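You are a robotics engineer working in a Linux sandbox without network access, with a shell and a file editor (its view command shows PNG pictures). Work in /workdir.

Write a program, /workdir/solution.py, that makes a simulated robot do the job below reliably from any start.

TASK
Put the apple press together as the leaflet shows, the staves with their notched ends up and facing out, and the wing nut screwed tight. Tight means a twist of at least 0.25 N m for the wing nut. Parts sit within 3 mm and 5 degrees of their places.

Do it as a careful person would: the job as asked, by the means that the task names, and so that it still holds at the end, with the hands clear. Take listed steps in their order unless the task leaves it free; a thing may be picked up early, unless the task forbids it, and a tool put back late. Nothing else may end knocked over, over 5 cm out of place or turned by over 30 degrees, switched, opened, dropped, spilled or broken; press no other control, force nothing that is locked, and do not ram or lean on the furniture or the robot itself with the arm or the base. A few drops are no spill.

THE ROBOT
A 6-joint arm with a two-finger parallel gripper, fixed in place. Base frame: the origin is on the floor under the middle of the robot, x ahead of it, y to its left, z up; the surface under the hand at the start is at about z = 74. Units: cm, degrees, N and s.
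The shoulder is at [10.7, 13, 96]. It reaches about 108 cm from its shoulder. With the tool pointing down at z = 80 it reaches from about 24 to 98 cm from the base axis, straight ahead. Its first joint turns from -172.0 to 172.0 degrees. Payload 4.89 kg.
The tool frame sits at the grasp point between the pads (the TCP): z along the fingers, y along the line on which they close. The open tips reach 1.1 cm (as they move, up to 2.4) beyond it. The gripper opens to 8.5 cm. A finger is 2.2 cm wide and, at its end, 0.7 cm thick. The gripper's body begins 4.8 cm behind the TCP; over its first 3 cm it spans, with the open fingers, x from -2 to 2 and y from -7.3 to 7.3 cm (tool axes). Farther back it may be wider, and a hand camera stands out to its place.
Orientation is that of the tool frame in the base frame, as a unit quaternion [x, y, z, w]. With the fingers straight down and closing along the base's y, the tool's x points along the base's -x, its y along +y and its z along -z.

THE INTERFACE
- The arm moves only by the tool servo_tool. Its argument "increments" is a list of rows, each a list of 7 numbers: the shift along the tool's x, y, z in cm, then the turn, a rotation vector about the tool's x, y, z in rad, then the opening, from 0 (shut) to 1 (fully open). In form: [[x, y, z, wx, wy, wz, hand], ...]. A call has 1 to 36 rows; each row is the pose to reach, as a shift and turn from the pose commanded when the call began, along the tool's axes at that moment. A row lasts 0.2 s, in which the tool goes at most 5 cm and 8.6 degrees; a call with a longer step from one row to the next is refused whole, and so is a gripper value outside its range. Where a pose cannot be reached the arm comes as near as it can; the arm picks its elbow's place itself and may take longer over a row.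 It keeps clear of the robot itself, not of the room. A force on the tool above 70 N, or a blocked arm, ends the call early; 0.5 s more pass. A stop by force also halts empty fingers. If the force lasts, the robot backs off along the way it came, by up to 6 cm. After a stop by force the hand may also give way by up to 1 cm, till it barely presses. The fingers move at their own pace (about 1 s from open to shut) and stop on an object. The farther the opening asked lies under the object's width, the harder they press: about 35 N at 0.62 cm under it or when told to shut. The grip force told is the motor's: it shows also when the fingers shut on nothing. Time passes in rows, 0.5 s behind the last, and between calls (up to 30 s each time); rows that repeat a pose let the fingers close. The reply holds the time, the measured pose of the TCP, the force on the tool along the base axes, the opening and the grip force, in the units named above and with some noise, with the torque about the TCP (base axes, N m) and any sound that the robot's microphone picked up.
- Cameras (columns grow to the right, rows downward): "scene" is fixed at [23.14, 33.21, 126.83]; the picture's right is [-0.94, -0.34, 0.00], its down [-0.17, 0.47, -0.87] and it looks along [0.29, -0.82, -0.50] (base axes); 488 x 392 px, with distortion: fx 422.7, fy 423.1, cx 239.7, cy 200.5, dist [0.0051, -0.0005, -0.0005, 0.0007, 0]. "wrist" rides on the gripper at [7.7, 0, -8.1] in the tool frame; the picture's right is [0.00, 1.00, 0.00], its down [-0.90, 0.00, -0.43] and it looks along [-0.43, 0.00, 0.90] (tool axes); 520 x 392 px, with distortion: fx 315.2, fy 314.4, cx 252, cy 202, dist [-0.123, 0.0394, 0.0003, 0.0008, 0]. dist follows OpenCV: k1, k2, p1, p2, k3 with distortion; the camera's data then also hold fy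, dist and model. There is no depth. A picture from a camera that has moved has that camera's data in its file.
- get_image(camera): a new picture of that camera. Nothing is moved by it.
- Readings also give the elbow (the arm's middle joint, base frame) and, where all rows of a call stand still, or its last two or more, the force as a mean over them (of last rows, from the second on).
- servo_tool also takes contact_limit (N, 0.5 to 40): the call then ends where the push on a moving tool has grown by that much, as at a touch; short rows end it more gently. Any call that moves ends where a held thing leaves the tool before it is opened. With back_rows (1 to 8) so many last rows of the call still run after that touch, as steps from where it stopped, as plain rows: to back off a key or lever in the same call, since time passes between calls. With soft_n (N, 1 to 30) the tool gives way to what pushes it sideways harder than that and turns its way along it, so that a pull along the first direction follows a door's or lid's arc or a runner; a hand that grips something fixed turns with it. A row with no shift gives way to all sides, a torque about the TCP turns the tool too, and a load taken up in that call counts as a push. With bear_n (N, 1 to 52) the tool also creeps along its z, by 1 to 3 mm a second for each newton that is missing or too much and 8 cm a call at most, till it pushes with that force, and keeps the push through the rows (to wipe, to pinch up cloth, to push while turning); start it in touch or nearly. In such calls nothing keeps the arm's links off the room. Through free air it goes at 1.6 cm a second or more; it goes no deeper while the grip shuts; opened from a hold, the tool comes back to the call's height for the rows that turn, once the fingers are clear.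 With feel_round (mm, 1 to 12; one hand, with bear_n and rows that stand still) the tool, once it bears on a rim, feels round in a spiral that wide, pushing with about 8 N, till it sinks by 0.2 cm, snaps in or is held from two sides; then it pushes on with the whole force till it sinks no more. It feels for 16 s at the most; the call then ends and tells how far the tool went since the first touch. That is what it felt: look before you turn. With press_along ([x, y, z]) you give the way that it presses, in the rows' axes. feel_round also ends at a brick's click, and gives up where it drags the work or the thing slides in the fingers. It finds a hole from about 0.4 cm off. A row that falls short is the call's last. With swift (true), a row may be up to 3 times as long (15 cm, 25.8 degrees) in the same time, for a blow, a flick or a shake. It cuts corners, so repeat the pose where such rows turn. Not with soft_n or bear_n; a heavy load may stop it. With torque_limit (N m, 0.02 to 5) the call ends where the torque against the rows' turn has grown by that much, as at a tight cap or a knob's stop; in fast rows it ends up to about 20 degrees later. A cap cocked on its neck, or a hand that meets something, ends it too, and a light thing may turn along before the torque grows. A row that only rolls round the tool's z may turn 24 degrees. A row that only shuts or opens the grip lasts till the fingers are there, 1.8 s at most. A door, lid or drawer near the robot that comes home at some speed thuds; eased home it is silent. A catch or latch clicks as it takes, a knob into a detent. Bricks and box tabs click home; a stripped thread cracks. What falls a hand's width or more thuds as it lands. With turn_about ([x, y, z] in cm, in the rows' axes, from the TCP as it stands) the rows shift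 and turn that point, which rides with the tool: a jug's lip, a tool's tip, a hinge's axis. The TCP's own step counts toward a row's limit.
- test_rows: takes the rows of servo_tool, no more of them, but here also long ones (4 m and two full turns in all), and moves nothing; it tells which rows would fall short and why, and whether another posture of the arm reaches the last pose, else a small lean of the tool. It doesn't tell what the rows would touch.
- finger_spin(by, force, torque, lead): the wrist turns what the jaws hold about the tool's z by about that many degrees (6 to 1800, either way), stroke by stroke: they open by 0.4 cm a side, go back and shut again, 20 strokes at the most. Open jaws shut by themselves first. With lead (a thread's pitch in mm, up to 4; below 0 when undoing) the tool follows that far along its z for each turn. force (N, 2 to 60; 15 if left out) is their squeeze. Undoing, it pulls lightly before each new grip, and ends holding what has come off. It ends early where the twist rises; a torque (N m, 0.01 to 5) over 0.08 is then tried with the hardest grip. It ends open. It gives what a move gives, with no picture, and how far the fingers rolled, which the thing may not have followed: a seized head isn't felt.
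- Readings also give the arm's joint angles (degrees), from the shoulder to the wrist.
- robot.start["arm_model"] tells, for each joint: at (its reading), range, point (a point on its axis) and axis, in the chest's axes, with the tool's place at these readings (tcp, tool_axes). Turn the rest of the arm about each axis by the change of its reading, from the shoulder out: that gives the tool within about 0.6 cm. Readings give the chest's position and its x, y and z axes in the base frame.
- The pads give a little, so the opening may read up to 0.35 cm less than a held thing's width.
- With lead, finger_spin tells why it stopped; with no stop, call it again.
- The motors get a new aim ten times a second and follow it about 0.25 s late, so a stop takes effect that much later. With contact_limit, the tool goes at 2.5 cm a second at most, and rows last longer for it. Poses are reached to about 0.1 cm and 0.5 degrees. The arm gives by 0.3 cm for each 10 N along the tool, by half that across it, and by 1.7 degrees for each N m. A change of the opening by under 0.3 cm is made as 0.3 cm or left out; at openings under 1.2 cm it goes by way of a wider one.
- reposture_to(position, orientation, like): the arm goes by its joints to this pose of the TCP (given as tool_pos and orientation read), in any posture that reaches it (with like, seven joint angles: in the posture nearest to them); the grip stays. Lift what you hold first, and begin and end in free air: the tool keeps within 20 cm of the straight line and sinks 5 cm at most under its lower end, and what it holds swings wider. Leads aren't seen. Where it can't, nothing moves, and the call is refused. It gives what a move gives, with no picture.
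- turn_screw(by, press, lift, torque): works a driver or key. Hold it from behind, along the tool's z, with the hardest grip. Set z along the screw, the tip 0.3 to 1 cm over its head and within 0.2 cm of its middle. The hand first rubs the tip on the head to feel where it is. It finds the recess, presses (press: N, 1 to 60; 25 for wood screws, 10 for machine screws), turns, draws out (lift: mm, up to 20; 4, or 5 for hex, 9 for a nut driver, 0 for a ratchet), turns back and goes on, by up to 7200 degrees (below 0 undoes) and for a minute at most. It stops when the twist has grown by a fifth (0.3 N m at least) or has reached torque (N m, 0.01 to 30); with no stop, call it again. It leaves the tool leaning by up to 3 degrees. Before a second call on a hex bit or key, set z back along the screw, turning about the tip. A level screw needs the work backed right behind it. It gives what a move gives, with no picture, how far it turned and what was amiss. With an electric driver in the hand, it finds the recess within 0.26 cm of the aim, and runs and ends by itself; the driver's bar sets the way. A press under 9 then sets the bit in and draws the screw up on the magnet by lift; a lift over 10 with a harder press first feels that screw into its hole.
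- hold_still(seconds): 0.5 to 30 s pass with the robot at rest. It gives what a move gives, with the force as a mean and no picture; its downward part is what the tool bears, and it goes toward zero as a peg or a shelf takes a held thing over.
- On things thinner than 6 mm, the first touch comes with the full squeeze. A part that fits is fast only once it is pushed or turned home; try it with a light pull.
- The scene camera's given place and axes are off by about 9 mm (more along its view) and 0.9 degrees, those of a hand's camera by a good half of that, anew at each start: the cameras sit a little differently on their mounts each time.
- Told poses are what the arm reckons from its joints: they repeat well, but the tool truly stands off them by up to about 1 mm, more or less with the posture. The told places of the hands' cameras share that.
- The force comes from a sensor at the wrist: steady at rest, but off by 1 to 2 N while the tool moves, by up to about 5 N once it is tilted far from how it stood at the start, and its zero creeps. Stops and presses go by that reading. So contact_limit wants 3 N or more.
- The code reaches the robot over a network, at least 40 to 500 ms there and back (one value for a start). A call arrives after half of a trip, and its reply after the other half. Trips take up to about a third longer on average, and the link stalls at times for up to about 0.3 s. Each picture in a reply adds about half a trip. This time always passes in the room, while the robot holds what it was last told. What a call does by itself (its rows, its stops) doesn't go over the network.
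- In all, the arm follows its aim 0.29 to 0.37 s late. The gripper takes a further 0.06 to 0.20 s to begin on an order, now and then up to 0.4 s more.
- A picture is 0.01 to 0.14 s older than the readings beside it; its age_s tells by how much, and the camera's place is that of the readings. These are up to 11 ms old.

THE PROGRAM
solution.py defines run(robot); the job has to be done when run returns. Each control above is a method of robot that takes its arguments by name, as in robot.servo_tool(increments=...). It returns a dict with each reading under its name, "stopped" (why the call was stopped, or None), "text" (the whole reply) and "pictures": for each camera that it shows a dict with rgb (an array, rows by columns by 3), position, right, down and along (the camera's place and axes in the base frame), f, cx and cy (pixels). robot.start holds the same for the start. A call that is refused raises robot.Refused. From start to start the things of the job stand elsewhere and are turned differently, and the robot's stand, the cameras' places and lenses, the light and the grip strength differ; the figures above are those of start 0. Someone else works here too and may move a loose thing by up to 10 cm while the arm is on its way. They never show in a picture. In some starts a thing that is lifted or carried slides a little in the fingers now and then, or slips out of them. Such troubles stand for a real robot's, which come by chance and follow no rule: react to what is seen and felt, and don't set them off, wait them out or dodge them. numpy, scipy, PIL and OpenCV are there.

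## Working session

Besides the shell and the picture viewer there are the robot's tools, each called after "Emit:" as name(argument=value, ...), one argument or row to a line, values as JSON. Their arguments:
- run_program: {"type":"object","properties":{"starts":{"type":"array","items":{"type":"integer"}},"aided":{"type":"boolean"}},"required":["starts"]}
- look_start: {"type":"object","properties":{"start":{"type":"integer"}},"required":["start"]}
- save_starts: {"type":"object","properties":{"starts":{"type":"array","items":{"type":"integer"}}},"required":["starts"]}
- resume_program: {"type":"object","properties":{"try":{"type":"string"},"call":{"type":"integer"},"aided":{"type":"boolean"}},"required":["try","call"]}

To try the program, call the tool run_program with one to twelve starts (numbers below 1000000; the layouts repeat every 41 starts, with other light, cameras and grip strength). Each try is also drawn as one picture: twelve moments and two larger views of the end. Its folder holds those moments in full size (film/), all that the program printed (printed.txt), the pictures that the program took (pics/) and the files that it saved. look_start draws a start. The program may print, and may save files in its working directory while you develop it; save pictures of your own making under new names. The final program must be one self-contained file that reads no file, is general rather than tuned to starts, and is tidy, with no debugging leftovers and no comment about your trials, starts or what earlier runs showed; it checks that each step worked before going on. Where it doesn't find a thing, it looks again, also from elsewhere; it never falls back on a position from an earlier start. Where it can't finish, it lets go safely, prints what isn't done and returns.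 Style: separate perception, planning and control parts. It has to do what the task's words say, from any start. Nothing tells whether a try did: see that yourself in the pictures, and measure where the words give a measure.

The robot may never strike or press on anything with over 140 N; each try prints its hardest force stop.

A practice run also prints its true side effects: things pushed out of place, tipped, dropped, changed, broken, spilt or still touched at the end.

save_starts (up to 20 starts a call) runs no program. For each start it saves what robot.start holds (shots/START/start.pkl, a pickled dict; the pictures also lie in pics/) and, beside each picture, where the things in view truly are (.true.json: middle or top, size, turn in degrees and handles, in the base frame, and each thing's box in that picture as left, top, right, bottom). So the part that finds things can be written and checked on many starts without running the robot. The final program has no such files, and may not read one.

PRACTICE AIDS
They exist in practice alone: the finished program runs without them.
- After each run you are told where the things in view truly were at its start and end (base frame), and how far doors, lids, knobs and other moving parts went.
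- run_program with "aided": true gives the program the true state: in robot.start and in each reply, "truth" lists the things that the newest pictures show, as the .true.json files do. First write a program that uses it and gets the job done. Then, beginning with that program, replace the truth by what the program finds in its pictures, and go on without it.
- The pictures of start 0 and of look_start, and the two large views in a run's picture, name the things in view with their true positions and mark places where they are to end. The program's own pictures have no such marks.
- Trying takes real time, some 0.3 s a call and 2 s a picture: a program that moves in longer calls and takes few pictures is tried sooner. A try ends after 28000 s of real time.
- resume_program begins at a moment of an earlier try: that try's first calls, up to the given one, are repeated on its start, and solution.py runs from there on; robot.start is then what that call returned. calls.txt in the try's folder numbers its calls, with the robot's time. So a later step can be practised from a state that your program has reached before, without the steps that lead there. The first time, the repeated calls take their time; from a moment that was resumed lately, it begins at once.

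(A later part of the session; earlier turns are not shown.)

View /workdir/v/f492.png

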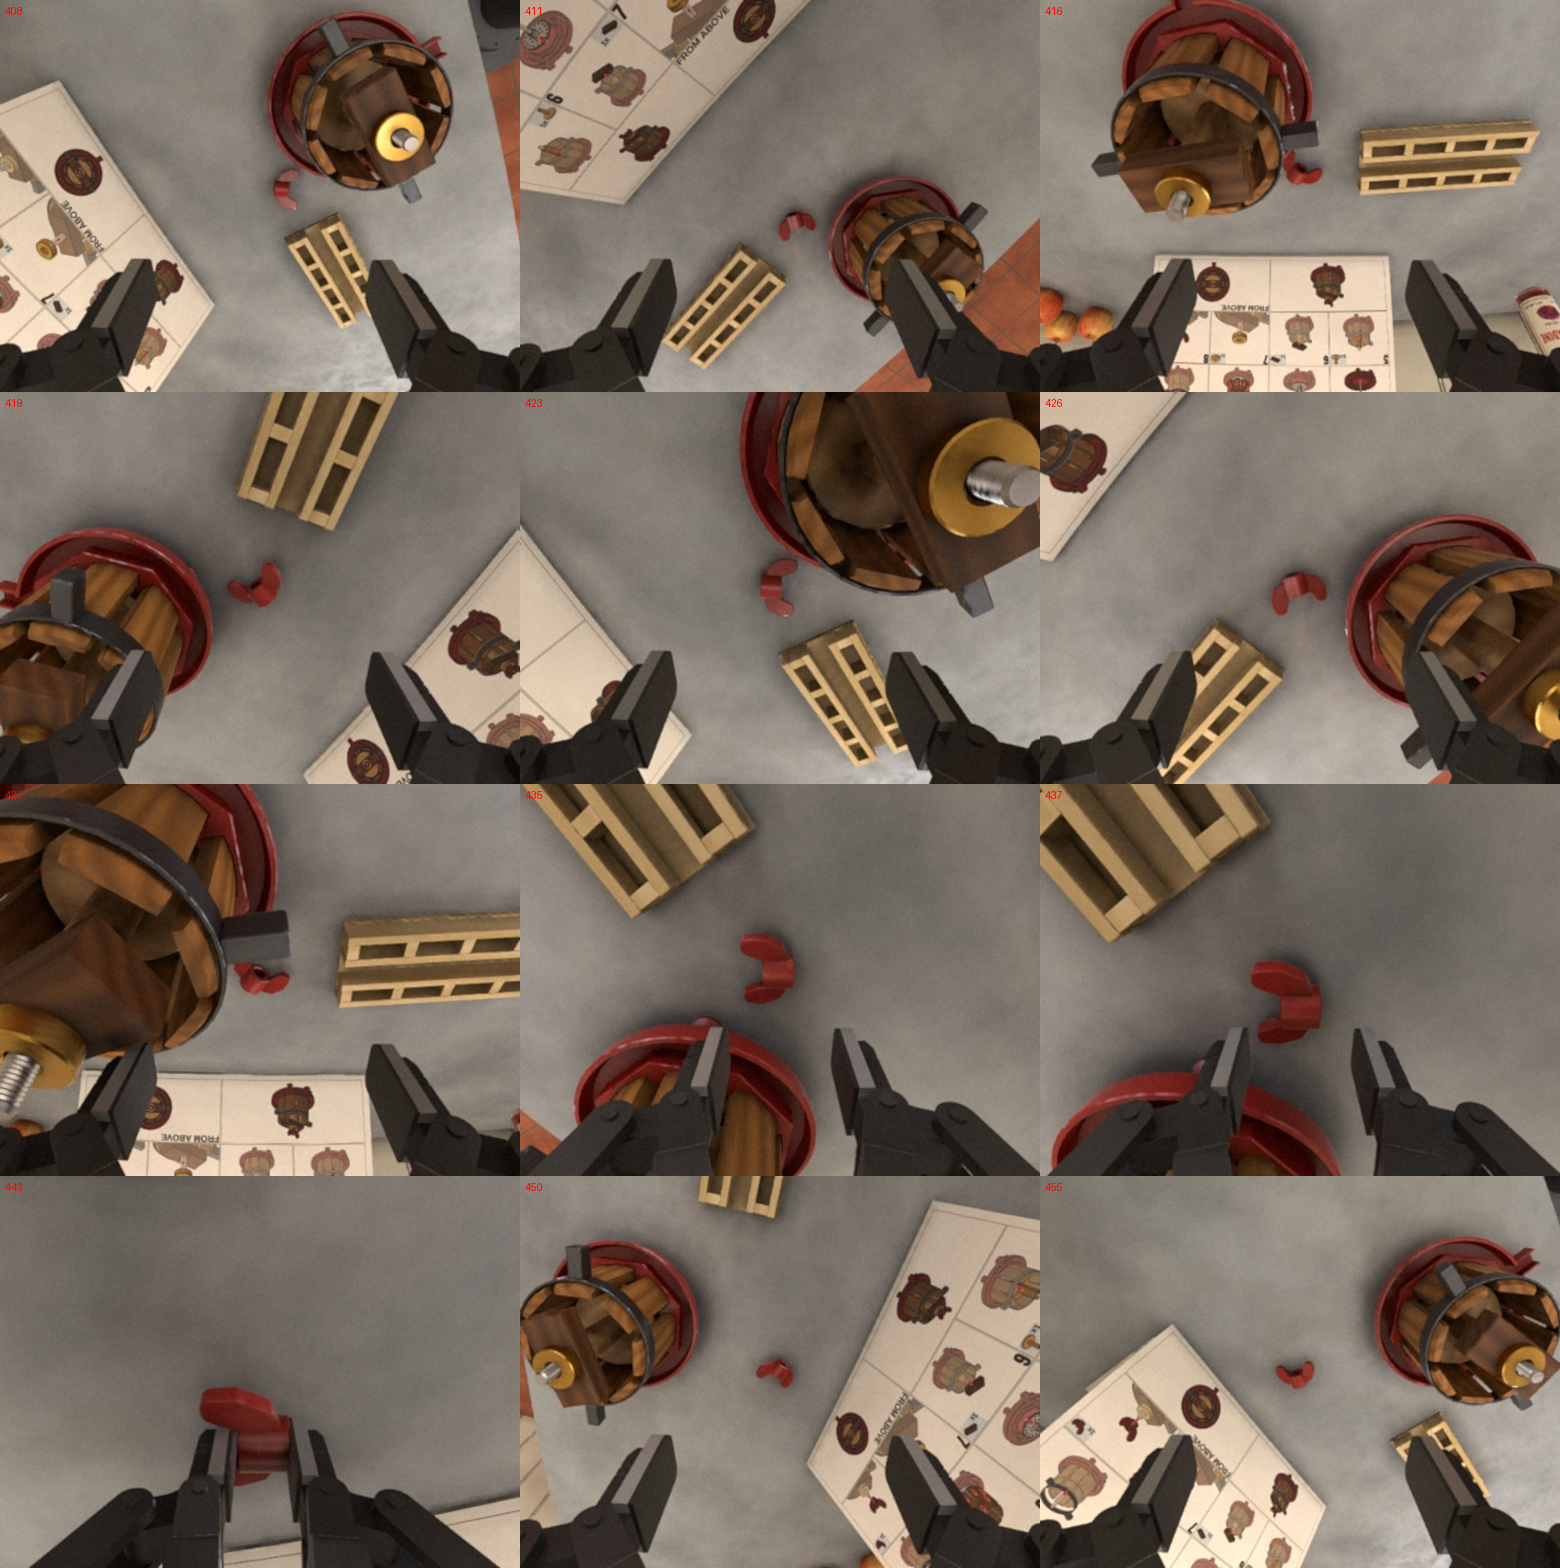

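```bash
cd /workdir; cat dev/src/e_plan.py
```

```text
# =============================================================================
# Planning: the arm's joints, room to move, grasps and routes
# =============================================================================

SHOULDER = np.array([6.0, 0.0, 96.0])
UPPER_ARM, FOREARM, WRIST_SIDE, WRIST_DROP, HAND_LENGTH = 42.5, 39.22, 13.39, 10.0, 24.2
JOINT_LOW = np.array([-113.0, -85.0, 5.0, -55.0, 12.0, -172.0])
JOINT_HIGH = np.array([150.0, 105.0, 158.0, 255.0, 165.0, 172.0])
# For some swings of the first joint, the least lift of the second that keeps the arm off the robot's mast.
MAST_SWINGS = (-113, -110, -107, -104, -85, -10, 10, 20, 40, 75, 120, 150)
MAST_LIFTS = (37, 28, 0, -26, -70, -70, -39, -35, -16, -13.5, 2.5, 20)
FAR = 4.0
STAND_OFF = 9.0


def swing_axes(swing):
    zero = np.zeros_like(swing)
    return np.stack([np.cos(swing), np.sin(swing), zero], -1), np.stack([-np.sin(swing), np.cos(swing), zero], -1)


def arm_at(joints):
    """For rows of six joint angles: the tool's poses, and the elbow and the three wrist joints."""
    swing, lift, bend, pitch, yaw, roll = np.radians(joints).T[..., None]
    out, side = swing_axes(swing[:, 0])
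    elbow = SHOULDER + UPPER_ARM * (np.sin(lift) * out + np.cos(lift) * UP)
    first = elbow + FOREARM * (np.sin(lift + bend) * out + np.cos(lift + bend) * UP)
    slope = lift + bend - pitch
    ahead = np.cos(slope) * out - np.sin(slope) * UP
    second = first + WRIST_SIDE * side
    third = second + WRIST_DROP * ahead
    z = np.cos(yaw) * side - np.sin(yaw) * (np.cos(slope) * UP + np.sin(slope) * out)
    x = -np.cos(roll) * ahead - np.sin(roll) * np.cross(z, ahead)
    poses = np.tile(np.eye(4), (len(joints), 1, 1))
    poses[:, :3] = np.stack([x, np.cross(z, x), z, third + HAND_LENGTH * z], -1)
    return poses, (elbow, first, second, third)


def joint_room(joints):
    """How far each joint is from the ends of its range."""
    room = np.minimum(joints - JOINT_LOW, JOINT_HIGH - joints)
    room[:, 1] = np.minimum(room[:, 1], joints[:, 1] - np.interp(joints[:, 0], MAST_SWINGS, MAST_LIFTS))
    return room


def joints_for(poses):
    """The joint angles, elbow up, for each of the tool's poses; NaN where it is out of reach."""
    x, z = poses[:, :3, 0], poses[:, :3, 2]
    third = poses[:, :3, 3] - HAND_LENGTH * z - SHOULDER
    with np.errstate(invalid="ignore", divide="ignore"):
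        swing = np.arctan2(third[:, 1], third[:, 0]) - np.arcsin(WRIST_SIDE / np.hypot(third[:, 0], third[:, 1]))
        out, side = swing_axes(swing)
        ahead = unit(np.cross(z, side))
        first = third - WRIST_DROP * ahead
        along, up = (first * out).sum(1), first[:, 2]
        bend = np.arccos((along ** 2 + up ** 2 - UPPER_ARM ** 2 - FOREARM ** 2) / (2 * UPPER_ARM * FOREARM))
        lift = np.arctan2(along, up) - np.arctan2(FOREARM * np.sin(bend), UPPER_ARM + FOREARM * np.cos(bend))
        slope = np.arctan2(-ahead[:, 2], (ahead * out).sum(1))
        roll = np.arctan2(-(x * np.cross(z, ahead)).sum(1), -(x * ahead).sum(1))
        joints = np.degrees(np.c_[swing, lift, bend, lift + bend - slope, np.arccos((z * side).sum(1)), roll])
        joints[~(joint_room(joints) > 0).all(1)] = np.nan
    return joints


def strain(joints):
    """How near each posture is to the ends of the joints' ranges."""
    return (np.clip(1 - joint_room(joints) / [12, 10, 30, 30, 35, 12], 0, 1) ** 2).sum(1)


def arm_balls(joints):
    """Balls that cover the arm behind the gripper, and how far they and the hand keep from the robot itself."""
    poses, (elbow, first, second, third) = arm_at(joints)
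    side, z = (second - first) / WRIST_SIDE, poses[:, :3, 2]

    def chain(a, b, count):
        return a[:, None] + (b - a)[:, None] * np.linspace(0, 1, count)[:, None]

    upper = chain(SHOULDER + 13.8 * side, elbow + 13.8 * side, 8)
    fore = chain(elbow, first, 9)
    wrist = np.concatenate([chain(first - 2 * side, second, 4), chain(second, third, 3)], 1)
    hand = chain(third - 2 * z, third + 9 * z, 4)
    balls = np.concatenate([upper, fore, wrist, hand], 1)
    radii = np.repeat([6.5, 5.0, 5.0, 4.8], [8, 9, 7, 4])
    corners = np.array([(8.2, 0, -10.3), (0, 5, -7), (0, -5, -7), (0, 0, 0), (-3.5, 0, -10.5), (0, 0, -12)])
    outer = np.concatenate([corners @ poses[:, :3, :3].swapaxes(1, 2) + poses[:, None, :3, 3], hand], 1)
    column = np.broadcast_to(SHOULDER + np.outer(np.arange(-40, 8, 6), UP), (len(joints), 8, 3))
    inner = np.concatenate([upper, fore, column], 1)
    apart = np.linalg.norm(outer[:, :, None] - inner[:, None], axis=-1)
    apart -= np.repeat([3.0, 4.5], [6, 4])[:, None] + np.repeat([7.0, 5.0, 11.0], [8, 9, 8])
    return balls, radii, apart.min((1, 2))


class Cloud:
    """Points on the skin of some solids, in bunches, for quick tests of distance."""

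    def __init__(self, solids, spacing=1.0):
        points = np.concatenate([solid.skin(spacing) for solid in solids])
        bunches = [points[np.unique(np.round(points / 0.35), axis=0, return_index=True)[1]]]
        while len(bunches[0]) > 40:
            ordered = [bunch[np.argsort(bunch[:, np.ptp(bunch, axis=0).argmax()])] for bunch in bunches]
            bunches = [half for bunch in ordered for half in np.array_split(bunch, 2)]
        self.points = np.array([np.resize(bunch, (len(bunches[0]), 3)) for bunch in bunches])
        self.centres = (self.points.min(1) + self.points.max(1)) / 2
        self.radii = np.linalg.norm(self.points - self.centres[:, None], axis=2).max(1)

    def distance(self, poses, things):
        """For each pose of the cloud, its distance to the nearest of the things, up to FAR."""
        least = np.full(len(poses), FAR)
        for thing in things:
            local = (inverse(thing.pose) @ poses)[:, :3].swapaxes(1, 2)
            rough = thing.shape.distance(self.centres @ local[:, :3] + local[:, 3:])
            bound = np.minimum(least, (rough + self.radii).min(1) + 1e-6)
            pose, bunch = np.nonzero(rough - self.radii < bound[:, None])
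            fine = thing.shape.distance(self.points[bunch] @ local[pose, :3] + local[pose, 3:])
            np.minimum.at(least, pose, fine.min(1))
        return least


@functools.lru_cache(None)
def hand_cloud(opening):
    return Cloud(make_hand(opening).bulk)


@functools.lru_cache(None)
def shape_cloud(shape):
    return Cloud(shape.bulk)


TABLE_TOP = Thing(Shape("table", "table", [box((-300, 300), (-300, 300), (-50, 0))]), flat(0, 0))


def clearances(poses, opening, things, own=()):
    """For each pose of the tool: its joints, the room between robot and things, and that to the table and own.

    The room is below zero where the pose is out of reach.
    """
    joints = joints_for(poses)
    room, under = np.full((2, len(poses)), -1.0)
    live = np.nonzero(~np.isnan(joints[:, 0]))[0]
    cloud = hand_cloud(round(min(opening, WIDEST), 1))
    under[live] = cloud.distance(poses[live], [TABLE_TOP, *own])
    live = live[under[live] > -0.5]
    if len(live):
        balls, radii, least = arm_balls(joints[live])
        least = np.where(least > 0, FAR, -1)
        for thing in [TABLE_TOP, *things]:
            least = np.minimum(least, (thing.shape.distance(carry(inverse(thing.pose), balls)) - radii).min(1))
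        room[live] = np.minimum(least, cloud.distance(poses[live], things))
    return joints, room, under


Grasp = namedtuple("Grasp", "pose width cost berth", defaults=[2.4])


def pinches(lowest, closing, down, width, tilts, cost=0.0, best=0.0):
    """Grasps that close along an axis, leaning about it from down, with the pads reaching as far as lowest."""
    closing, down = np.array(closing, float), np.array(down, float)
    across = np.cross(closing, down)
    grasps = []
    for tilt, sign in itertools.product(tilts, (1, -1)):
        s, c = np.sin(np.radians(tilt)), np.cos(np.radians(tilt))
        z, y = c * down - s * across, sign * closing
        tip = lowest - 1.1 * abs(s) * down - 1.2 * s * across
        pose = frame(np.c_[np.cross(y, z), y, z], tip - tip_reach(width) * z)
        grasps.append(Grasp(pose, width, cost + (abs(abs(tilt) - best) / 30) ** 2))
    return grasps


def either_side(heights, depth, closing, down, *details):
    """Pinches at some heights of a part that lies on one side or the other, reaching a depth past its axis."""
    return [grasp for height in heights for way in (down, -down)
            for grasp in pinches(height * UP + depth * way, closing, way, *details)]


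def camera_low(grasps):
    """The grasps in which the camera is on the lower side of the hand, and sees what hangs under it."""
    return [grasp for grasp in grasps if grasp.pose[2, 0] < 0]


def both_ways(*tilts):
    return sorted({sign * tilt for tilt in tilts for sign in (1, -1)})


def spins(step_degrees):
    return np.array([turn("z", angle) for angle in np.arange(0, 360, step_degrees)])


class Handling:
    """How a part may be held.

    grasps are for putting it on the press, others only for setting it down elsewhere, upright or else
    in one of the tilts; turns leave it looking the same; it comes down on its place from the height entry.
    In cramped places each grasp may also be made with the fingers less far apart.
    """

    def __init__(self, grasps, others, turns, entry, tilts=()):
        cramped = [grasp._replace(cost=grasp.cost + 2, berth=0.9) for grasp in grasps + others]
        self.grasps, self.turns, self.entry, self.tilts = grasps + others + cramped, turns, entry, tilts
        self.final = np.arange(len(self.grasps)) < len(grasps)


X, Y, Z = np.eye(3)
HANDLING = {
    STAVE: Handling(
        camera_low(pinches((STAVE_HEAD, 0, 8.9), X, -Z, 1.05, both_ways(8, 16, 24, 32, 40), best=24)),
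        pinches((STAVE_HEAD, 0, 8.9), X, -Z, 1.05, both_ways(0, 52, 64, 76), 0.3)
        + pinches((0, 0, 7.8), Y, -Z, 3.8, both_ways(0, 12, 24, 36, 48, 60, 72, 84), 0.3)
        + either_side([7.0], 0.48, Y, X, 3.8, both_ways(0, 20, 35, 45, 55), 0.3, 45)
        + either_side([1.3, 3.0, 5.0, 9.3], 0.48, Y, X, 3.8, both_ways(0, 22, 45), 1.0, 22)
        + either_side([2.0, 5.5], 0.6, X, Y, 1.4, both_ways(0, 25, 50), 1.0)
        + pinches((0, 0, 2.0), X, Z, 1.4, both_ways(0, 25, 50), 1.0)
        + pinches((0, 0, 1.7), Y, Z, 3.8, both_ways(0, 20, 40, 60, 75), 2.0)
        + pinches((STAVE_HEAD, 0, 9.4), Y, -Z, 3.8, both_ways(0, 20, 40, 60, 72), 2.0),
        spins(360), RING_TOP - FLOOR, [turn("y", 90), turn("y", -90), turn("x", 90), turn("x", -90)]),
    STRAINER: Handling(
        pinches((0, 0, 0.6), X, -Z, 2.4, (32, 38, 44, 50, 56), best=38),
        pinches((0, 0, 0.6), X, -Z, 2.4, (0, 15, 64)) + pinches((0, 2.8, 0.19), Z, -Y, 0.38, (0,), 2.0),
        spins(15), SPINDLE_TOP - FLOOR, [turn("x", 45)]),
    HOOP: Handling(
        pinches((8.3, 0, 0.2), Y, -Z, 1.35, (0, -12, -24, -36, -48), best=12), [], spins(180), 2.5),
    FOLLOWER: Handling(
        pinches((0, 0, 7.0), X, -Z, 2.95, (20, 28, 36, 44, 52), best=24),
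        pinches((0, 0, 6.0), X, -Z, 2.95, (0, 20, 40, 55, 65, 72, 80, 88, 100, 113, 130)), spins(15), 14.5,
        [FOLLOWER_ON_SIDE]),
    BLOCK: Handling(
        pinches((0, 0, 0.5), Y, -Z, 4.2, both_ways(0, 12, 24, 36, 48)),
        pinches((0, 0.5, 1.17), Z, -Y, 2.35, both_ways(0, 20), 2.0), spins(180), 5.3, [turn("x", 48), turn("x", 132)]),
    COLLAR: Handling(
        pinches((0, 0, 0.15), X, -Z, 3.7, (0, 12, 24, 36)),
        pinches((0, 0, 0.15), X, -Z, 3.7, (48, 56)), spins(15), 2.9),
    NUT: Handling(
        pinches((0, 0, 1.0), X, -Z, NUT_SPAN, (0,)),
        either_side([2.06], 1.03, X, Y, NUT_SPAN, both_ways(0, 30, 38, 45, 52), 0.0, 45)
        + either_side([1.55], 1.03, X, Y, NUT_SPAN, both_ways(38, 45, 52), 2.0, 45)
        + either_side([1.0], 0.55, Z, Y, 2.0, (0,), 2.0)
        + pinches((0, 0, 2.9), X, Z, NUT_SPAN, both_ways(0, 20), 2.0) + pinches((0, 0, 1.8), Y, Z, 2.3, (0,), 2.0),
        spins(180), SPINDLE_TOP - THREAD_START, [turn("x", 90), turn("x", -90), turn("x", 180)]),
}


def jaws_round(grasp, taking):
    """The opening with which the hand comes to a part or leaves it."""
    return min(grasp.width + (grasp.berth if taking else min(grasp.berth, 1.2)), WIDEST)


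def grasp_costs(shape, pose, things, shunned, taking, rise, usable):
    """For each usable grasp and each turn of a part at this pose, the cost of taking or leaving it there.

    Poses of the tool like those shunned cost more.
    """
    handling = HANDLING[shape]
    costs = np.full((len(handling.grasps), len(handling.turns)), np.inf)
    backs = np.array([shift(z=-back) for back in (0, 2, 4.5, STAND_OFF)])
    rises = np.array([shift(z=height) for height in np.linspace(0, rise, int(rise / 2.5) + 2)[1:]])
    for width, berth in {(grasp.width, grasp.berth) for grasp in handling.grasps}:
        chosen = [k for k, grasp in enumerate(handling.grasps)
                  if usable[k] and (grasp.width, grasp.berth) == (width, berth)]
        if not chosen:
            continue
        tools = (pose @ handling.turns @ np.array([handling.grasps[k].pose for k in chosen])[:, None]).reshape(-1, 4, 4)
        opening = jaws_round(handling.grasps[chosen[0]], taking)
        stages = [(np.eye(4), back, opening, [Thing(shape, pose)]) for back in backs]
        stages += [(up, np.eye(4), width, []) for up in rises]
        live, worst = np.arange(len(tools)), np.zeros(len(tools))
        for up, back, jaws, own in stages:
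            joints, room, under = clearances(up @ tools[live] @ back, jaws, things, own)
            if own and not back[2, 3]:
                first = np.full((len(tools), 6), np.nan)
                first[live] = joints
            cost = 2 * strain(joints) + 4 * np.clip(1 - room / 2, 0, 1) ** 2 + 6 * (room < 0.25)
            worst[live] = np.maximum(worst[live], cost)
            live = live[(room > 0.25 * (berth > 1)) & (under > 0.08) & (np.abs(joints - first[live]).max(1) < 90)]
        found = np.full(len(tools), np.inf)
        found[live] = worst[live]
        for other in shunned:
            near = np.linalg.norm((tools - other)[:, :3, 3], axis=1) < 2.5
            found += 4 * (near & ((tools * other)[:, :3, :3].sum((1, 2)) > 2.85))
        costs[chosen] = found.reshape(len(chosen), -1)
    return costs + np.array([grasp.cost / 2 for grasp in handling.grasps])[:, None]


def straight(start, goal, spacing=2.0):
    distance, angle = gap(start, goal)
    count = int(np.ceil(max(distance / spacing, angle / (1.9 * spacing), 1e-9)))
    return np.array([between(start, goal, (k + 1) / count) for k in range(count)])


def sweep(start, goal):
    """The tool's poses while the joints go evenly from one posture to another."""
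    a, b = joints_for(np.array([start, goal]))
    if np.abs(a - b).max() < 1e-6:
        return goal[None]
    poses = arm_at(np.linspace(a, b, 400))[0]
    moved = np.linalg.norm(np.diff(poses[:, :3, 3], axis=0), axis=1)
    turned = np.degrees(np.linalg.norm(np.diff(poses[:, :3, :3], axis=0), axis=(1, 2)) / np.sqrt(2))
    way = np.cumsum(np.maximum(moved / 1.7, turned / 3.2))
< truncated lines 296-312 >
... opening, things, held, margin):
    """Whether robot and load keep the margin along a path; straight above its ends less will do."""
    path = path[np.isfinite(joints_for(path[:3])[:, 0]).argmax():]  # it may begin just beyond the reach reckoned with
    joints, room, under = clearances(path, opening, things)
    if np.isnan(joints).any() or np.abs(np.diff(joints, axis=0)).max() > 30:
        return False
    rooms = [room, under]
    if held:
        rooms.append(shape_cloud(held.shape).distance(path @ held.pose, [TABLE_TOP, *things]))
    steps = np.diff(path, axis=0)
    lengths = np.linalg.norm(steps[:, :2, 3], axis=1) + 3 * np.linalg.norm(steps[:, :3, :3], axis=(1, 2))
    way = np.r_[0, np.cumsum(lengths)]
    for room in rooms:
        ends = np.minimum(min(room[0], 1) - 0.3 + 0.2 * way, min(room[-1], 1) - 0.3 + 0.2 * (way[-1] - way))
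        if (room < np.minimum(margin, ends)).any():
            return False
    return True


def routes(start, goal, opening, things, held=None):
    """Yields free paths between two poses: the low and direct ones first."""
    def vias():
        for height in (0, *((83, 87) if held else ()), 92, 97, 102, 107, 112, 118):
            yield aloft(start, height), aloft(goal, height)
        for rise, height in itertools.product((5, 10), (102, 110, 118)):
            ends = [raised(pose, np.clip(height - pose[2, 3], 0, rise)) for pose in (start, goal)]
            yield ends[0], aloft(start, height), aloft(goal, height), ends[1]
        joints = joints_for(np.array([start, goal]))
        for height, lift, bend in itertools.product((0, 100, 108, 116), (-5, -25), (85, 105)):
            tucked = [arm_at(np.array([[q[0], lift, bend, lift + bend + 10, 90, q[5]]]))[0][0] for q in joints]
            yield aloft(start, height), *tucked, aloft(goal, height)

    for margin in (3.0, 1.5):
        for via in vias():
            if any(pose is None for pose in via) or np.isnan(joints_for(np.array(via))).any():
                continue
            legs = [straight(start, via[0]), *map(sweep, via, via[1:]), straight(via[-1], goal)]
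            if passable(np.concatenate([start[None], *legs]), opening, things, held, margin):
                yield np.concatenate([leg[(len(leg) - 1) % 2::2] for leg in legs])


def view_of(point, distance, heading, dip):
    """The tool's pose at which the camera looks at a point, toward a heading and so far below level."""
    return shift(*point) @ turn("z", heading + 90) @ turn("x", 90 + dip) @ shift(z=-distance) @ inverse(CAMERA_MOUNT)


def bearing(points):
    return np.degrees(np.arctan2(points[..., 1] - SHOULDER[1], points[..., 0] - SHOULDER[0]))


def survey_views(middle):
    """Views from high above anything on the table, on arcs about the robot either side of a bearing."""
    arcs = [(33, 124, 72, side) for side in (-22, 9, 40)]
    arcs += [(radius, 122, 66, side) for radius, side in ((56, 38), (68, 24), (56, 10), (68, -4), (56, -18), (68, -30))]
    views = []
    for radius, height, dip, side in arcs:
        heading = max(middle + side, -90)
        views.append(view_of(carry(flat(*SHOULDER[:2], heading, 0), (radius, 0, height)), 0, heading, dip))
    return views


def views_near(point, distance, heading, dip):
    """Views of a point that are in easy reach, those most like the one asked for first."""
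    options = list(itertools.product((0, 6, 12, 20), (0, -25, 25, -50, 50, -80, 80, 180), (0, -12, 12, -24)))
    poses = np.array([view_of(point, distance + far, heading + side, dip + up) for far, side, up in options])
    cost = np.abs(options) @ [0.08, 0.02, 0.05] + 3 * strain(joints_for(poses))
    return poses[np.argsort(cost)[:np.isfinite(cost).sum()]]


Move = namedtuple("Move", "grasp hold target entry final cost")
EASY = 6.0


def turned(move, spin):
    """The same move of the hand for a part that is turned by the inverse of a spin about its own axis."""
    return move._replace(hold=spin @ move.hold, target=move.target @ inverse(spin))


def levelling(part):
    """The turn about its axis that levels the wings of a nut on its side, which rests at any small roll."""
    if part.shape is not NUT or abs(part.pose[2, 2]) > 0.5:
        return np.eye(4)
    return turn("z", wrap(np.degrees(np.arctan2(-part.pose[2, 0], part.pose[2, 1])), 180))


def cut_off(part, things):
    """Whether the things leave no easy way to take a part."""
    every = np.ones(len(HANDLING[part.shape].grasps), bool)
    return grasp_costs(part.shape, part.pose @ levelling(part), things, (), True, 2.5, every).min() > EASY


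def peril(points, table):
    """The cost of handling a part at these points, so near to the table's edge."""
    return (np.clip(table.distance(points) + 29, 0, None) / 5.5) ** 2


def carries(start, goal, opening, things, held, table):
    """Yields free paths for a load; one that hangs near the table's edge is drawn inward before it is raised."""
    ways = np.concatenate([np.zeros((1, 3)), *(circle(radius, count=16) for radius in (6, 12, 18, 24))])
    here, there = carry(start, held.middle), carry(goal, held.middle)
    ways = ways[np.linalg.norm(ways, axis=1) <= np.linalg.norm((there - here)[:2])]
    length = np.linalg.norm(ways, axis=1) + np.linalg.norm((here + ways - there)[:, :2], axis=1)
    cost = peril(here + ways, table) + length / 8
    for way, rise in itertools.product(ways[np.argsort(cost)[:min((cost < cost[0] - 2).sum(), 16)]], (1, 5)):
        top = raised(start, rise)
        leg = np.concatenate([straight(start, top, 3), straight(top, shift(*way) @ top, 3)])
        there_and_back = np.concatenate([start[None], leg, leg[::-1], start[None]])
        if passable(there_and_back, opening, things, held, 3.0):
            for path in itertools.islice(routes(leg[-1], goal, opening, things, held), 2):
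                yield np.concatenate([leg, path])
            break
    yield from routes(start, goal, opening, things, held)


def spots_for(shape, things, table, source, press):
    """Yields places with free table round them, each with its cost, the cheapest first.

    Good ones are in easy reach, well off the edge, and near to both a source and the press.
    """
    points = grid(np.arange(-20, 100, 3.0), np.arange(-90, 90, 3.0), [TABLE + 1]).reshape(-1, 3)
    points = points[(table.distance(points) < -shape.radius - 3) & (bearing(points) > -95)]
    low, high = room_at(points, things), room_at(points + 8 * UP, things)
    cost = ((np.linalg.norm((points - SHOULDER)[:, :2], axis=1) - 62) / 13) ** 2 + peril(points, table)
    cost += np.clip(14 - np.minimum(low + 4, high), 0, None) ** 2 / 20
    cost += np.linalg.norm(points - source, axis=1) / 15 + np.linalg.norm(points - press, axis=1) / 25
    cost[np.minimum(low, high) < shape.radius + 2] = np.inf
    least = cost.min(initial=np.inf)
    while np.isfinite(cost.min(initial=np.inf)):
        spot = points[cost.argmin()]
        yield spot, cost.min() - least
        cost[np.linalg.norm(points - spot, axis=1) < 9] = np.inf


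def overhead(shape, place):
    """How far above its place a part hangs clear of the press."""
    return max(HANDLING[shape].entry, TABLE + FLOOR + STAVE_HEIGHT - place[2, 3]) + 1.5


class Planner:
    """Plans the moves of parts of one shape toward their places."""

    def __init__(self, shape, places, things, table, shunned):
        self.shape, self.places, self.things, self.table, self.shunned = shape, places, things, table, shunned
        self.handling = HANDLING[shape]
        self.every = np.ones(len(self.handling.grasps), bool)

    def costs(self, pose, part, taking, rise, usable):
        others = [thing for thing in self.things if thing is not part]
        return grasp_costs(self.shape, pose, others, self.shunned, taking, rise, usable)

    def mounting(self, part):
        return [self.costs(place, part, False, overhead(self.shape, place), self.handling.final)
                for place in self.places]

    def cheapest(self, taking, targets, leaving, onward, final):
        """The move with the least cost of taking, leaving and going on from there."""
        total = taking.min(1) + np.min(leaving, 2) + np.reshape(onward, (-1, 1))
        target, k = np.unravel_index(total.argmin(), total.shape)
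        start, end = self.handling.turns[taking[k].argmin()], self.handling.turns[leaving[target][k].argmin()]
        grasp, entry = self.handling.grasps[k], self.handling.entry if final else 0.5
        return Move(grasp, start @ grasp.pose, targets[target] @ end @ inverse(start), entry, final, total.min())

    def direct(self, part):
        """The best way to take a part straight to one of the places."""
        taking = self.costs(part.pose, part, True, 2.5, self.handling.final)
        return self.cheapest(taking, self.places, self.mounting(part), 0, True)

    def stops(self, spots, tilts, part, usable, finishing):
        """Poses of rest on some spots, the cost of each grasp there, and that of going on from each."""
        span = 360 if tilts else 360 / len(self.handling.turns)
        poses = [flat(*spot[:2], heading, 0) @ resting(self.shape, tilt)
                 for spot, _ in spots for heading in np.arange(0, span, 20) for tilt in tilts or [np.eye(4)]]
        there = [self.costs(pose, part, True, 2.5, usable) for pose in poses]
        onward = np.minimum((np.min(there, 2) + finishing).min(1), 3 * EASY)
        return poses, there, onward + EASY / 2 + np.repeat([cost for _, cost in spots], len(poses) // len(spots))

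    def detour(self, taking, part=None):
        """The best way, if there is one, to a free spot on the table from which the part can be taken anew.

        The part is stood upright, or failing that laid down so that it can be stood up or mounted next.
        """
        others = [thing for thing in self.things if thing is not part]
        press = self.places[0][:3, 3]
        source = part.middle if part else press
        spots = list(itertools.islice(spots_for(self.shape, others, self.table, source, press), 12))
        if not spots or np.isinf(taking.min()):
            return []
        mounting, moves = np.min(self.mounting(part), (0, 2)), []
        usable = np.isfinite(taking.min(1)) | self.handling.final
        for first in range(0, len(spots), 3):
            moves.append(self.cheapest(taking, *self.stops(spots[first:first + 3], (), part, usable, mounting), False))
            if moves[-1].cost < 3 * EASY:
                break
        if self.handling.tilts and all(np.isinf(move.cost) for move in moves):
            _, there, onward = self.stops(spots[:1], (), part, self.every, mounting)
            finishing = np.minimum(mounting, (np.min(there, 2) + onward[:, None]).min(0))
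            lying = self.stops(spots[:2], self.handling.tilts, part, self.every, finishing)
            moves.append(self.cheapest(taking, *lying, False))
        return sorted([move for move in moves if np.isfinite(move.cost)], key=lambda move: move.cost)[:1]

    def fetch(self, parts):
        """The part that is best taken next, and its move."""
        options = [(part, self.direct(part)) for part in parts]
        for part, move in sorted(options, key=lambda option: option[1].cost):
            if min(option[1].cost for option in options) > EASY + (len(options) > len(parts)) * 2 * EASY:
                options += [(part, move) for move in self.shift_aside(part)]
        return min(options, key=lambda option: option[1].cost)

    def shift_aside(self, part):
        """The move, if there is one, that takes a part to a free spot."""
        roll = levelling(part)
        moves = self.detour(self.costs(part.pose @ roll, part, True, 2.5, self.every), part)
        return [turned(move, roll) for move in moves]

    def set_aside(self, move):
        """The move, if there is one, that puts the part in the hand down on the table."""
        taking = np.array([[0 if grasp is move.grasp else np.inf] for grasp in self.handling.grasps])
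        return [other._replace(hold=move.hold, target=other.target @ other.hold @ inverse(move.hold))
                for other in self.detour(taking)]


def ways_out(part, things, table):
    """The shifts along the table that a hemmed-in part has room for; first those that free it most."""
    cloud, every, found = shape_cloud(part.shape), np.ones(len(HANDLING[part.shape].grasps), bool), []
    for way in np.r_[circle(5, count=24), circle(10, count=24)]:
        poses = np.array([shift(*share * way) @ part.pose for share in np.linspace(0, 1, 9)])
        room = cloud.distance(poses, things)
        if room.min() > min(room[0] - 0.25, 0.5) and table.distance(part.middle + way) < -10:
            cost = grasp_costs(part.shape, poses[-1] @ levelling(part), things, (), True, 2.5, every).min()
            found.append((min(cost, 2 * EASY) - room[-1] - room.min() + peril(part.middle + way, table), way))
    return [way for _, way in sorted(found, key=lambda pair: pair[0])]


def pushes(part, things, table):
    """Yields the tool's poses before and after a push that slides a part out with the shut fingertips."""
    leans = [(0, 0), *itertools.product((15, 30, 45), range(0, 360, 30))]
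    tools = np.concatenate([turn("z", toward) @ turn("x", 180 + lean) @ spins(30) for lean, toward in leans])
    tools = tools @ shift(z=-tip_reach(0))
    sag = -(tools[:, 2] @ np.c_[make_hand(0).corners, np.ones(len(make_hand(0).corners))].T).min(1)
    skin = carry(part.pose, shape_cloud(part.shape).points).reshape(-1, 3) - part.middle
    for way in ways_out(part, things, table):
        ahead = unit(way)
        behind = -(skin @ ahead)[np.abs(skin @ np.cross(UP, ahead)) < 1.5].min() + 1.7
        starts = shift(*part.middle[:2] - behind * ahead[:2], max(part.middle[2] - 0.8, TABLE + 0.3)) @ tools
        starts[:, 2, 3] += sag
        starts = starts[starts[:, :3, 2] @ ahead > -0.2]
        cost, stroke = 1 + starts[:, 2, 2], way + ahead
        for share, back in [*itertools.product((0, 1), (0, 2, 4.5, STAND_OFF)), (0.25, 0), (0.5, 0), (0.75, 0)]:
            poses = shift(*share * stroke) @ starts @ shift(z=-back)
            joints, room, under = clearances(poses, 0, things, [part] * (share == 0))
            cost = cost + strain(joints) + np.clip(1 - room / 2, 0, 1) ** 2
            free = (room > 0.2) & (under > 0.15)
            starts, cost = starts[free], cost[free]
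        if len(starts):
            yield starts[cost.argmin()], shift(*stroke) @ starts[cost.argmin()]


def like_turn(shape, pose, other):
    """The turn that leaves a shape looking the same and brings its pose nearest to another."""
    turns = HANDLING[shape].turns
    turns = spins(1) if len(turns) > 2 else turns
    return turns[(pose @ turns * other)[:, :3, :3].sum((1, 2)).argmax()]


def adapted(move, part, planned):
    """The move for a part whose pose is now better known, with the hand as near as may be to the planned pose."""
    return turned(move, like_turn(part.shape, part.pose, planned @ inverse(move.hold)))
```

```bash
cd /workdir; cat dev/x_common.py | head -120; cat dev/off.py; cat dev/src/f_arm.py; cat runs/059_start492027/pics/430_wrist.json
```

```text
import pickle,time
np.set_printoptions(precision=2,suppress=True,linewidth=170)
import builtins,glob,os
def print(*a,**k):
    if not os.getcwd().startswith('/workdir/dev'):
        with open('log.txt','a') as f: builtins.print(*a,file=f)
        if not str(a[0]).startswith(('Setback','Stopped','The ','Not m')): return
    builtins.print(*a,**k)
log=print
def overlay(name,pic,things,held=(),others=(),k=2):
    E=[Edges(pic,t,2,others,False) for t in things]+[Edges(pic,t,2,others,True) for t in held]
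    im=cv2.resize(pic.raw[:,:,::-1].copy(),None,fx=k,fy=k,interpolation=cv2.INTER_CUBIC)
    for e in E:
        if not len(e.points): continue
        for p,r,w in zip(pic.lens(carry(e.view(),e.points)),np.abs(e.misfit()),e.weight):
            cv2.circle(im,tuple(np.round(((p+.5)*k-.5)*8).astype(int).tolist()),8,(0,255,0) if r<1 and w>.5 else (255,0,255),-1,cv2.LINE_AA,3)
    cv2.imwrite(name+'.jpg',im)
def off(a,b):
    d=inverse(a)@b; t=to_twist(d); return np.r_[b[:3,3]-a[:3,3],np.degrees(a[:3,:3]@t[3:])]
def loc(a,b):
    t=to_twist(inverse(a)@b); return np.r_[t[:3],np.degrees(t[3:])]
def say(arm,tag):
    r=arm.reading; print('  ',tag,'t',r['t'],'STOP' if 'as much as was asked' in (r['stopped'] or '') else r['stopped'] or '',r['contact_force'],r['opening'],r.get('sound',''))
SHAPES={s.name:s for s in (BASE,STAVE,STRAINER,HOOP,FOLLOWER,BLOCK,COLLAR,NUT,LEAFLET,HOLDER)}
class Counted:
    def __init__(s,robot): s.r,s.n,s.start,s.Refused=robot,0,robot.start,robot.Refused
    def __getattr__(s,k):
        def f(**a):
            s.n+=1
            if k=='servo_tool' and FUSE[0] is not None:
                rows=a['increments']
                if 'contact_limit' in a or rows[0][6]>0: FUSE[0]=None
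                elif len(rows)<=FUSE[0]: FUSE[0]-=len(rows)
                else:
                    n=FUSE[0]; FUSE[0]=None; s.n+=1
                    rows=[list(r) for r in rows[:n+3]]; rows+=[list(rows[-1])]*(n+3-len(rows))
                    for r in rows[n:]: r[6]=min(1,(FUSE[1]+2.0)/8.5)
                    s.r.servo_tool(increments=rows)
                    r=dict(s.r.servo_tool(increments=[[0]*7]*3)); r['stopped']='SABOTAGE'; print('SABOTAGE',FUSE[2],np.array(r['tool_pos'])); return r
            r=getattr(s.r,k)(**a)
            if k=='get_image' and 'truth' in r: TRUTH.append(r['truth']); del TRUTH[:-4]
            return r
        return f
FUSE=[None,0,'']; TRUTH=[]
def true_near(thing):
    T=[t for L in TRUTH for t in L if thing.shape.name in str(t.get('name',''))and 'holder' not in t['name']]
    c=[np.array(t.get('centre',t.get('middle'))) for t in T]
    return 'off %.2f'%min([np.linalg.norm(x-thing.middle) for x in c]+[99])
def save_state(job):
    b,a=job.bench,job.arm
    pack=lambda L:[(t.shape.name,t.pose) for t in L]
    pickle.dump(dict(base=b.base.pose,mounted=pack(b.mounted),loose=pack(b.loose),scenery=pack(b.scenery),told=a.eye.told,mount=a.eye.mount,grey=a.eye.grey,aim=a.aim,jaws=a.jaws,n=a.robot.n,
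        table=b.table.corners,clutter=b.clutter[0].shape.__dict__),open('state_%d.pkl'%a.robot.n,'wb'))
    print('STATE',a.robot.n,'t',a.reading['t'])
def load_state(job,path):
    d=pickle.load(open(path,'rb')); b,a=job.bench,job.arm
    un=lambda L:[Thing(SHAPES[n],p) for n,p in L]
    b.base=Thing(BASE,d['base']); b.mounted,b.loose,b.scenery=un(d['mounted']),un(d['loose']),un(d['scenery']); b.table=Solid(d['table'])
    a.eye.mount,a.eye.grey,a.aim,a.jaws=d['mount'],d['grey'],d['aim'],d['jaws']
    a.eye.told=d.get('told',CAMERA_MOUNT)
    if hasattr(a.robot,'n'): a.robot.n=d['n']
    c=Clutter.__new__(Clutter); c.__dict__.update(d['clutter']); b.clutter=[Thing(c,np.eye(4))]
RESUME=None
def resume(job):
    a=job.arm
    if RESUME or a.reading['t']>30:
        path=RESUME or min(sorted(glob.glob('/workdir/runs/0[3-9]*/state_*.pkl')),key=lambda f:sum(gap(pickle.load(open(f,'rb'))['aim'],a.pose)*np.array([1,.1])).round(2))
        print('resumed',path); load_state(job,path); job.robot.start=dict(job.robot.start,pictures={'scene':dict(position=[0,0,100],along=[1,0,-1])})
        if gap(a.aim,a.pose)[0]>.5: a.aim,a.samples,a.jaws=a.pose,0,0.0
        if 'lay' in RATE:
            shape=STEPS[len(job.bench.mounted)]; part=[p for p in job.bench.loose if p.shape is shape][0]; pl=job.planner(shape); roll=levelling(part)
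            taking=pl.costs(part.pose@roll,part,True,2.5,pl.every); others=job.bench.obstacles(part)
            spots=list(itertools.islice(spots_for(shape,others,job.bench.table,part.middle,job.bench.base.middle),2))
            poses,there,_=pl.stops(spots,[turn(*RATE['lay'])],part,pl.every,np.zeros(len(pl.every)))
            job.take(part,turned(pl.cheapest(taking,poses,there,0,False),roll)); job.put_down(job.move)
KEPT=[0]
def keep(tag,shape,pictures,things,extra):
    KEPT[0]+=1
    P=[dict({k:v for k,v in p.__dict__.items() if k not in('maps','eye','load','raw')},png=cv2.imencode('.png',p.raw)[1],load=p.load and (p.load.shape.name,p.load.pose)) for p in pictures]
    if P: pickle.dump(dict(shape=shape.name,pictures=P,told=pictures[0].eye.told,mount=pictures[0].eye.mount,grey=pictures[0].eye.grey,things=[(t.shape.name,t.pose) for t in things],extra=extra),open('%s_%04d_%d.pkl'%(tag,Picture.time,KEPT[0]),'wb'))
def unkeep(path):
    d=pickle.load(open(path,'rb')); eye=Eye(); eye.mount,eye.grey=d['mount'],d['grey']; eye.told=d.get('told',CAMERA_MOUNT); P=[]
    for q in d['pictures']:
        p=Picture.__new__(Picture); p.__dict__.update(q); p.eye,p.maps,p.raw=eye,{},cv2.imdecode(q['png'],1); p.time=0
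        if 'tool' in q: p.told=q['tool']@CAMERA_MOUNT
        p.load=q['load'] and Thing(SHAPES[q['load'][0]],q['load'][1]); P.append(p)
    return SHAPES[d['shape']],P,[Thing(SHAPES[n],p) for n,p in d['things']],d['extra']
RATE={}
DROPS={}
def sabotage(job,when):
    a=job.arm; k=len(job.bench.mounted)
    if when!='lift' or not RATE or DROPS.get(k,0)>=RATE.get('most',1): return
    rng=np.random.default_rng([int(abs(a.robot.start['tool_pos'][0])*1000),int(a.reading['t']*10)])
    if rng.random()<RATE.get(a.load.shape.name,RATE['*']): FUSE[:]=int(rng.integers(*RATE['rows'])),a.load.width,a.load.shape.name; DROPS[k]=DROPS.get(k,0)+1
RATE={}
from data import *
g=src(); exec(open("/workdir/dev/x_common.py").read(),g); globals().update(g)
class Fake:
    start={'orientation':[0,1,0,0],'tool_pos':[58,-5,106],'opening':8.5}
def offline(path):
    job=Job(Fake()); load_state(job,'/workdir/runs/'+path); return job
def choose(job,shape,f):
    c=job.choose([p for p in job.bench.loose if p.shape is shape],f)
    if not c: raise Setback('none')
    return c
# =============================================================================
# Control: moving the arm and working the gripper
# =============================================================================


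class Setback(Exception):
    """A step did not come off and may be tried again; where is the point about which to look first."""

    def __init__(self, reason, where=None):
        super().__init__(reason)
        self.where = where


class Lost(Setback):
    """The part whose turn it is has not been seen anywhere."""


class Arm:
    """The robot's arm.

    All rows count from the pose last commanded, which is not told; aim is the estimate of it.
    After a touch it is known only roughly, and each move through free air then improves it.
    """

    def __init__(self, robot):
        self.robot, self.reading, self.eye = robot, robot.start, Eye()
        self.aim, self.jaws, self.samples, self.load = self.pose, WIDEST, 1, None

    @property
    def pose(self):
        return frame(Rotation.from_quat(self.reading["orientation"]).as_matrix(), self.reading["tool_pos"])

    @property
    def opening(self):
        return self.reading["opening"]

    def rows(self, poses):
        """The poses as rows of the servo; turns run on smoothly past half a circle."""
        rows, last = [], np.zeros(3)
        for pose in poses:
            twist = to_twist(inverse(self.aim) @ pose)
            other_way = twist[3:] * (1 - 2 * np.pi / max(np.linalg.norm(twist[3:]), 1e-9))
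            last = min(twist[3:], other_way, key=lambda turning: np.linalg.norm(turning - last))
            rows.append([*map(float, twist[:3]), *map(float, last), self.jaws / WIDEST])
        return rows

    def follow(self, poses, **options):
        """Goes through the poses; returns why it was stopped, if it was."""
        for first in range(0, len(poses), 20):
            batch = poses[first:first + 20]
            try:
                self.reading = self.robot.servo_tool(increments=self.rows(batch), **options)
            except self.robot.Refused as refusal:
                raise Setback(f"a move was refused: {refusal}") from refusal
            stopped, self.aim = self.reading["stopped"], batch[-1]
            if stopped or "bear_n" in options or "soft_n" in options:
                self.aim, self.samples = self.pose, 0
            self.mind_load()
            if stopped:
                return stopped
        return None

    def mind_load(self):
        if self.load and self.opening < 0.4 * self.load.width:
            load, self.load = self.load, None
            raise Setback(f"the {load.shape.name} slipped out of the fingers", carry(self.pose, load.middle))

    def fly(self, poses):
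        """Goes through the poses in free air."""
        stopped = self.follow(poses)
        if stopped or gap(self.pose, poses[-1])[0] > 1.5:
            self.aim, self.samples = self.pose, 0
            self.rest()
            raise Setback(stopped or "the arm fell short of its way", self.pose[:3, 3])
        self.samples = min(self.samples + 1, 6)
        self.aim = between(self.aim, self.pose, 1 / self.samples)

    def can_follow(self, poses):
        picked = np.unique(np.linspace(0, len(poses) - 1, 30).astype(int))
        try:
            return "would fall short" not in self.robot.test_rows(increments=self.rows(poses[picked]))
        except self.robot.Refused:
            return False

    def glide(self, pose, spacing=2.0):
        self.fly(straight(self.aim, pose, spacing))

    def feel_toward(self, pose, spacing, limit, **options):
        """Moves toward a pose until the push has grown by the limit; returns whether it was stopped."""
        return bool(self.follow(straight(self.aim, pose, spacing), contact_limit=limit, **options))

    def line_up(self, pose, point):
        """Goes to a pose, with a point that rides on the tool exactly over its place."""
        self.glide(pose, 0.5)
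        for _ in range(3):
            error = carry(self.pose, point) - carry(pose, point)
            if np.hypot(*error[:2]) < 0.04:
                break
            self.aim = shift(*error) @ pose
            self.follow([pose])

    def roll(self, degrees, **options):
        """Turns about the tool's own axis."""
        angles = np.linspace(0, degrees, int(abs(degrees) / 20) + 2)[1:]
        return self.follow([self.aim @ turn("z", angle) for angle in angles], **options)

    def set_jaws(self, opening):
        self.jaws = float(np.clip(opening, 0, WIDEST))
        return self.follow([self.aim] * 2)

    def rest(self):
        self.reading = self.robot.hold_still(seconds=1.0)
        self.mind_load()

    def picture(self):
        Picture.time = self.reading["t"]  #D
        data = self.robot.get_image(camera="wrist")["pictures"]["wrist"]
        return Picture(data, self.eye, self.pose, self.opening, self.load)
{"position": [56.47, -4.53, 96.78], "right": [0.0915, 0.9958, -0.0023], "down": [0.7042, -0.0631, 0.7073], "along": [0.7041, -0.0664, -0.7069], "f": 315.2, "cx": 252.0, "cy": 202.0, "fy": 314.4, "dist": [-0.123, 0.0394, 0.0003, 0.0008, 0], "model": "radial", "age_s": 0.038}
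```

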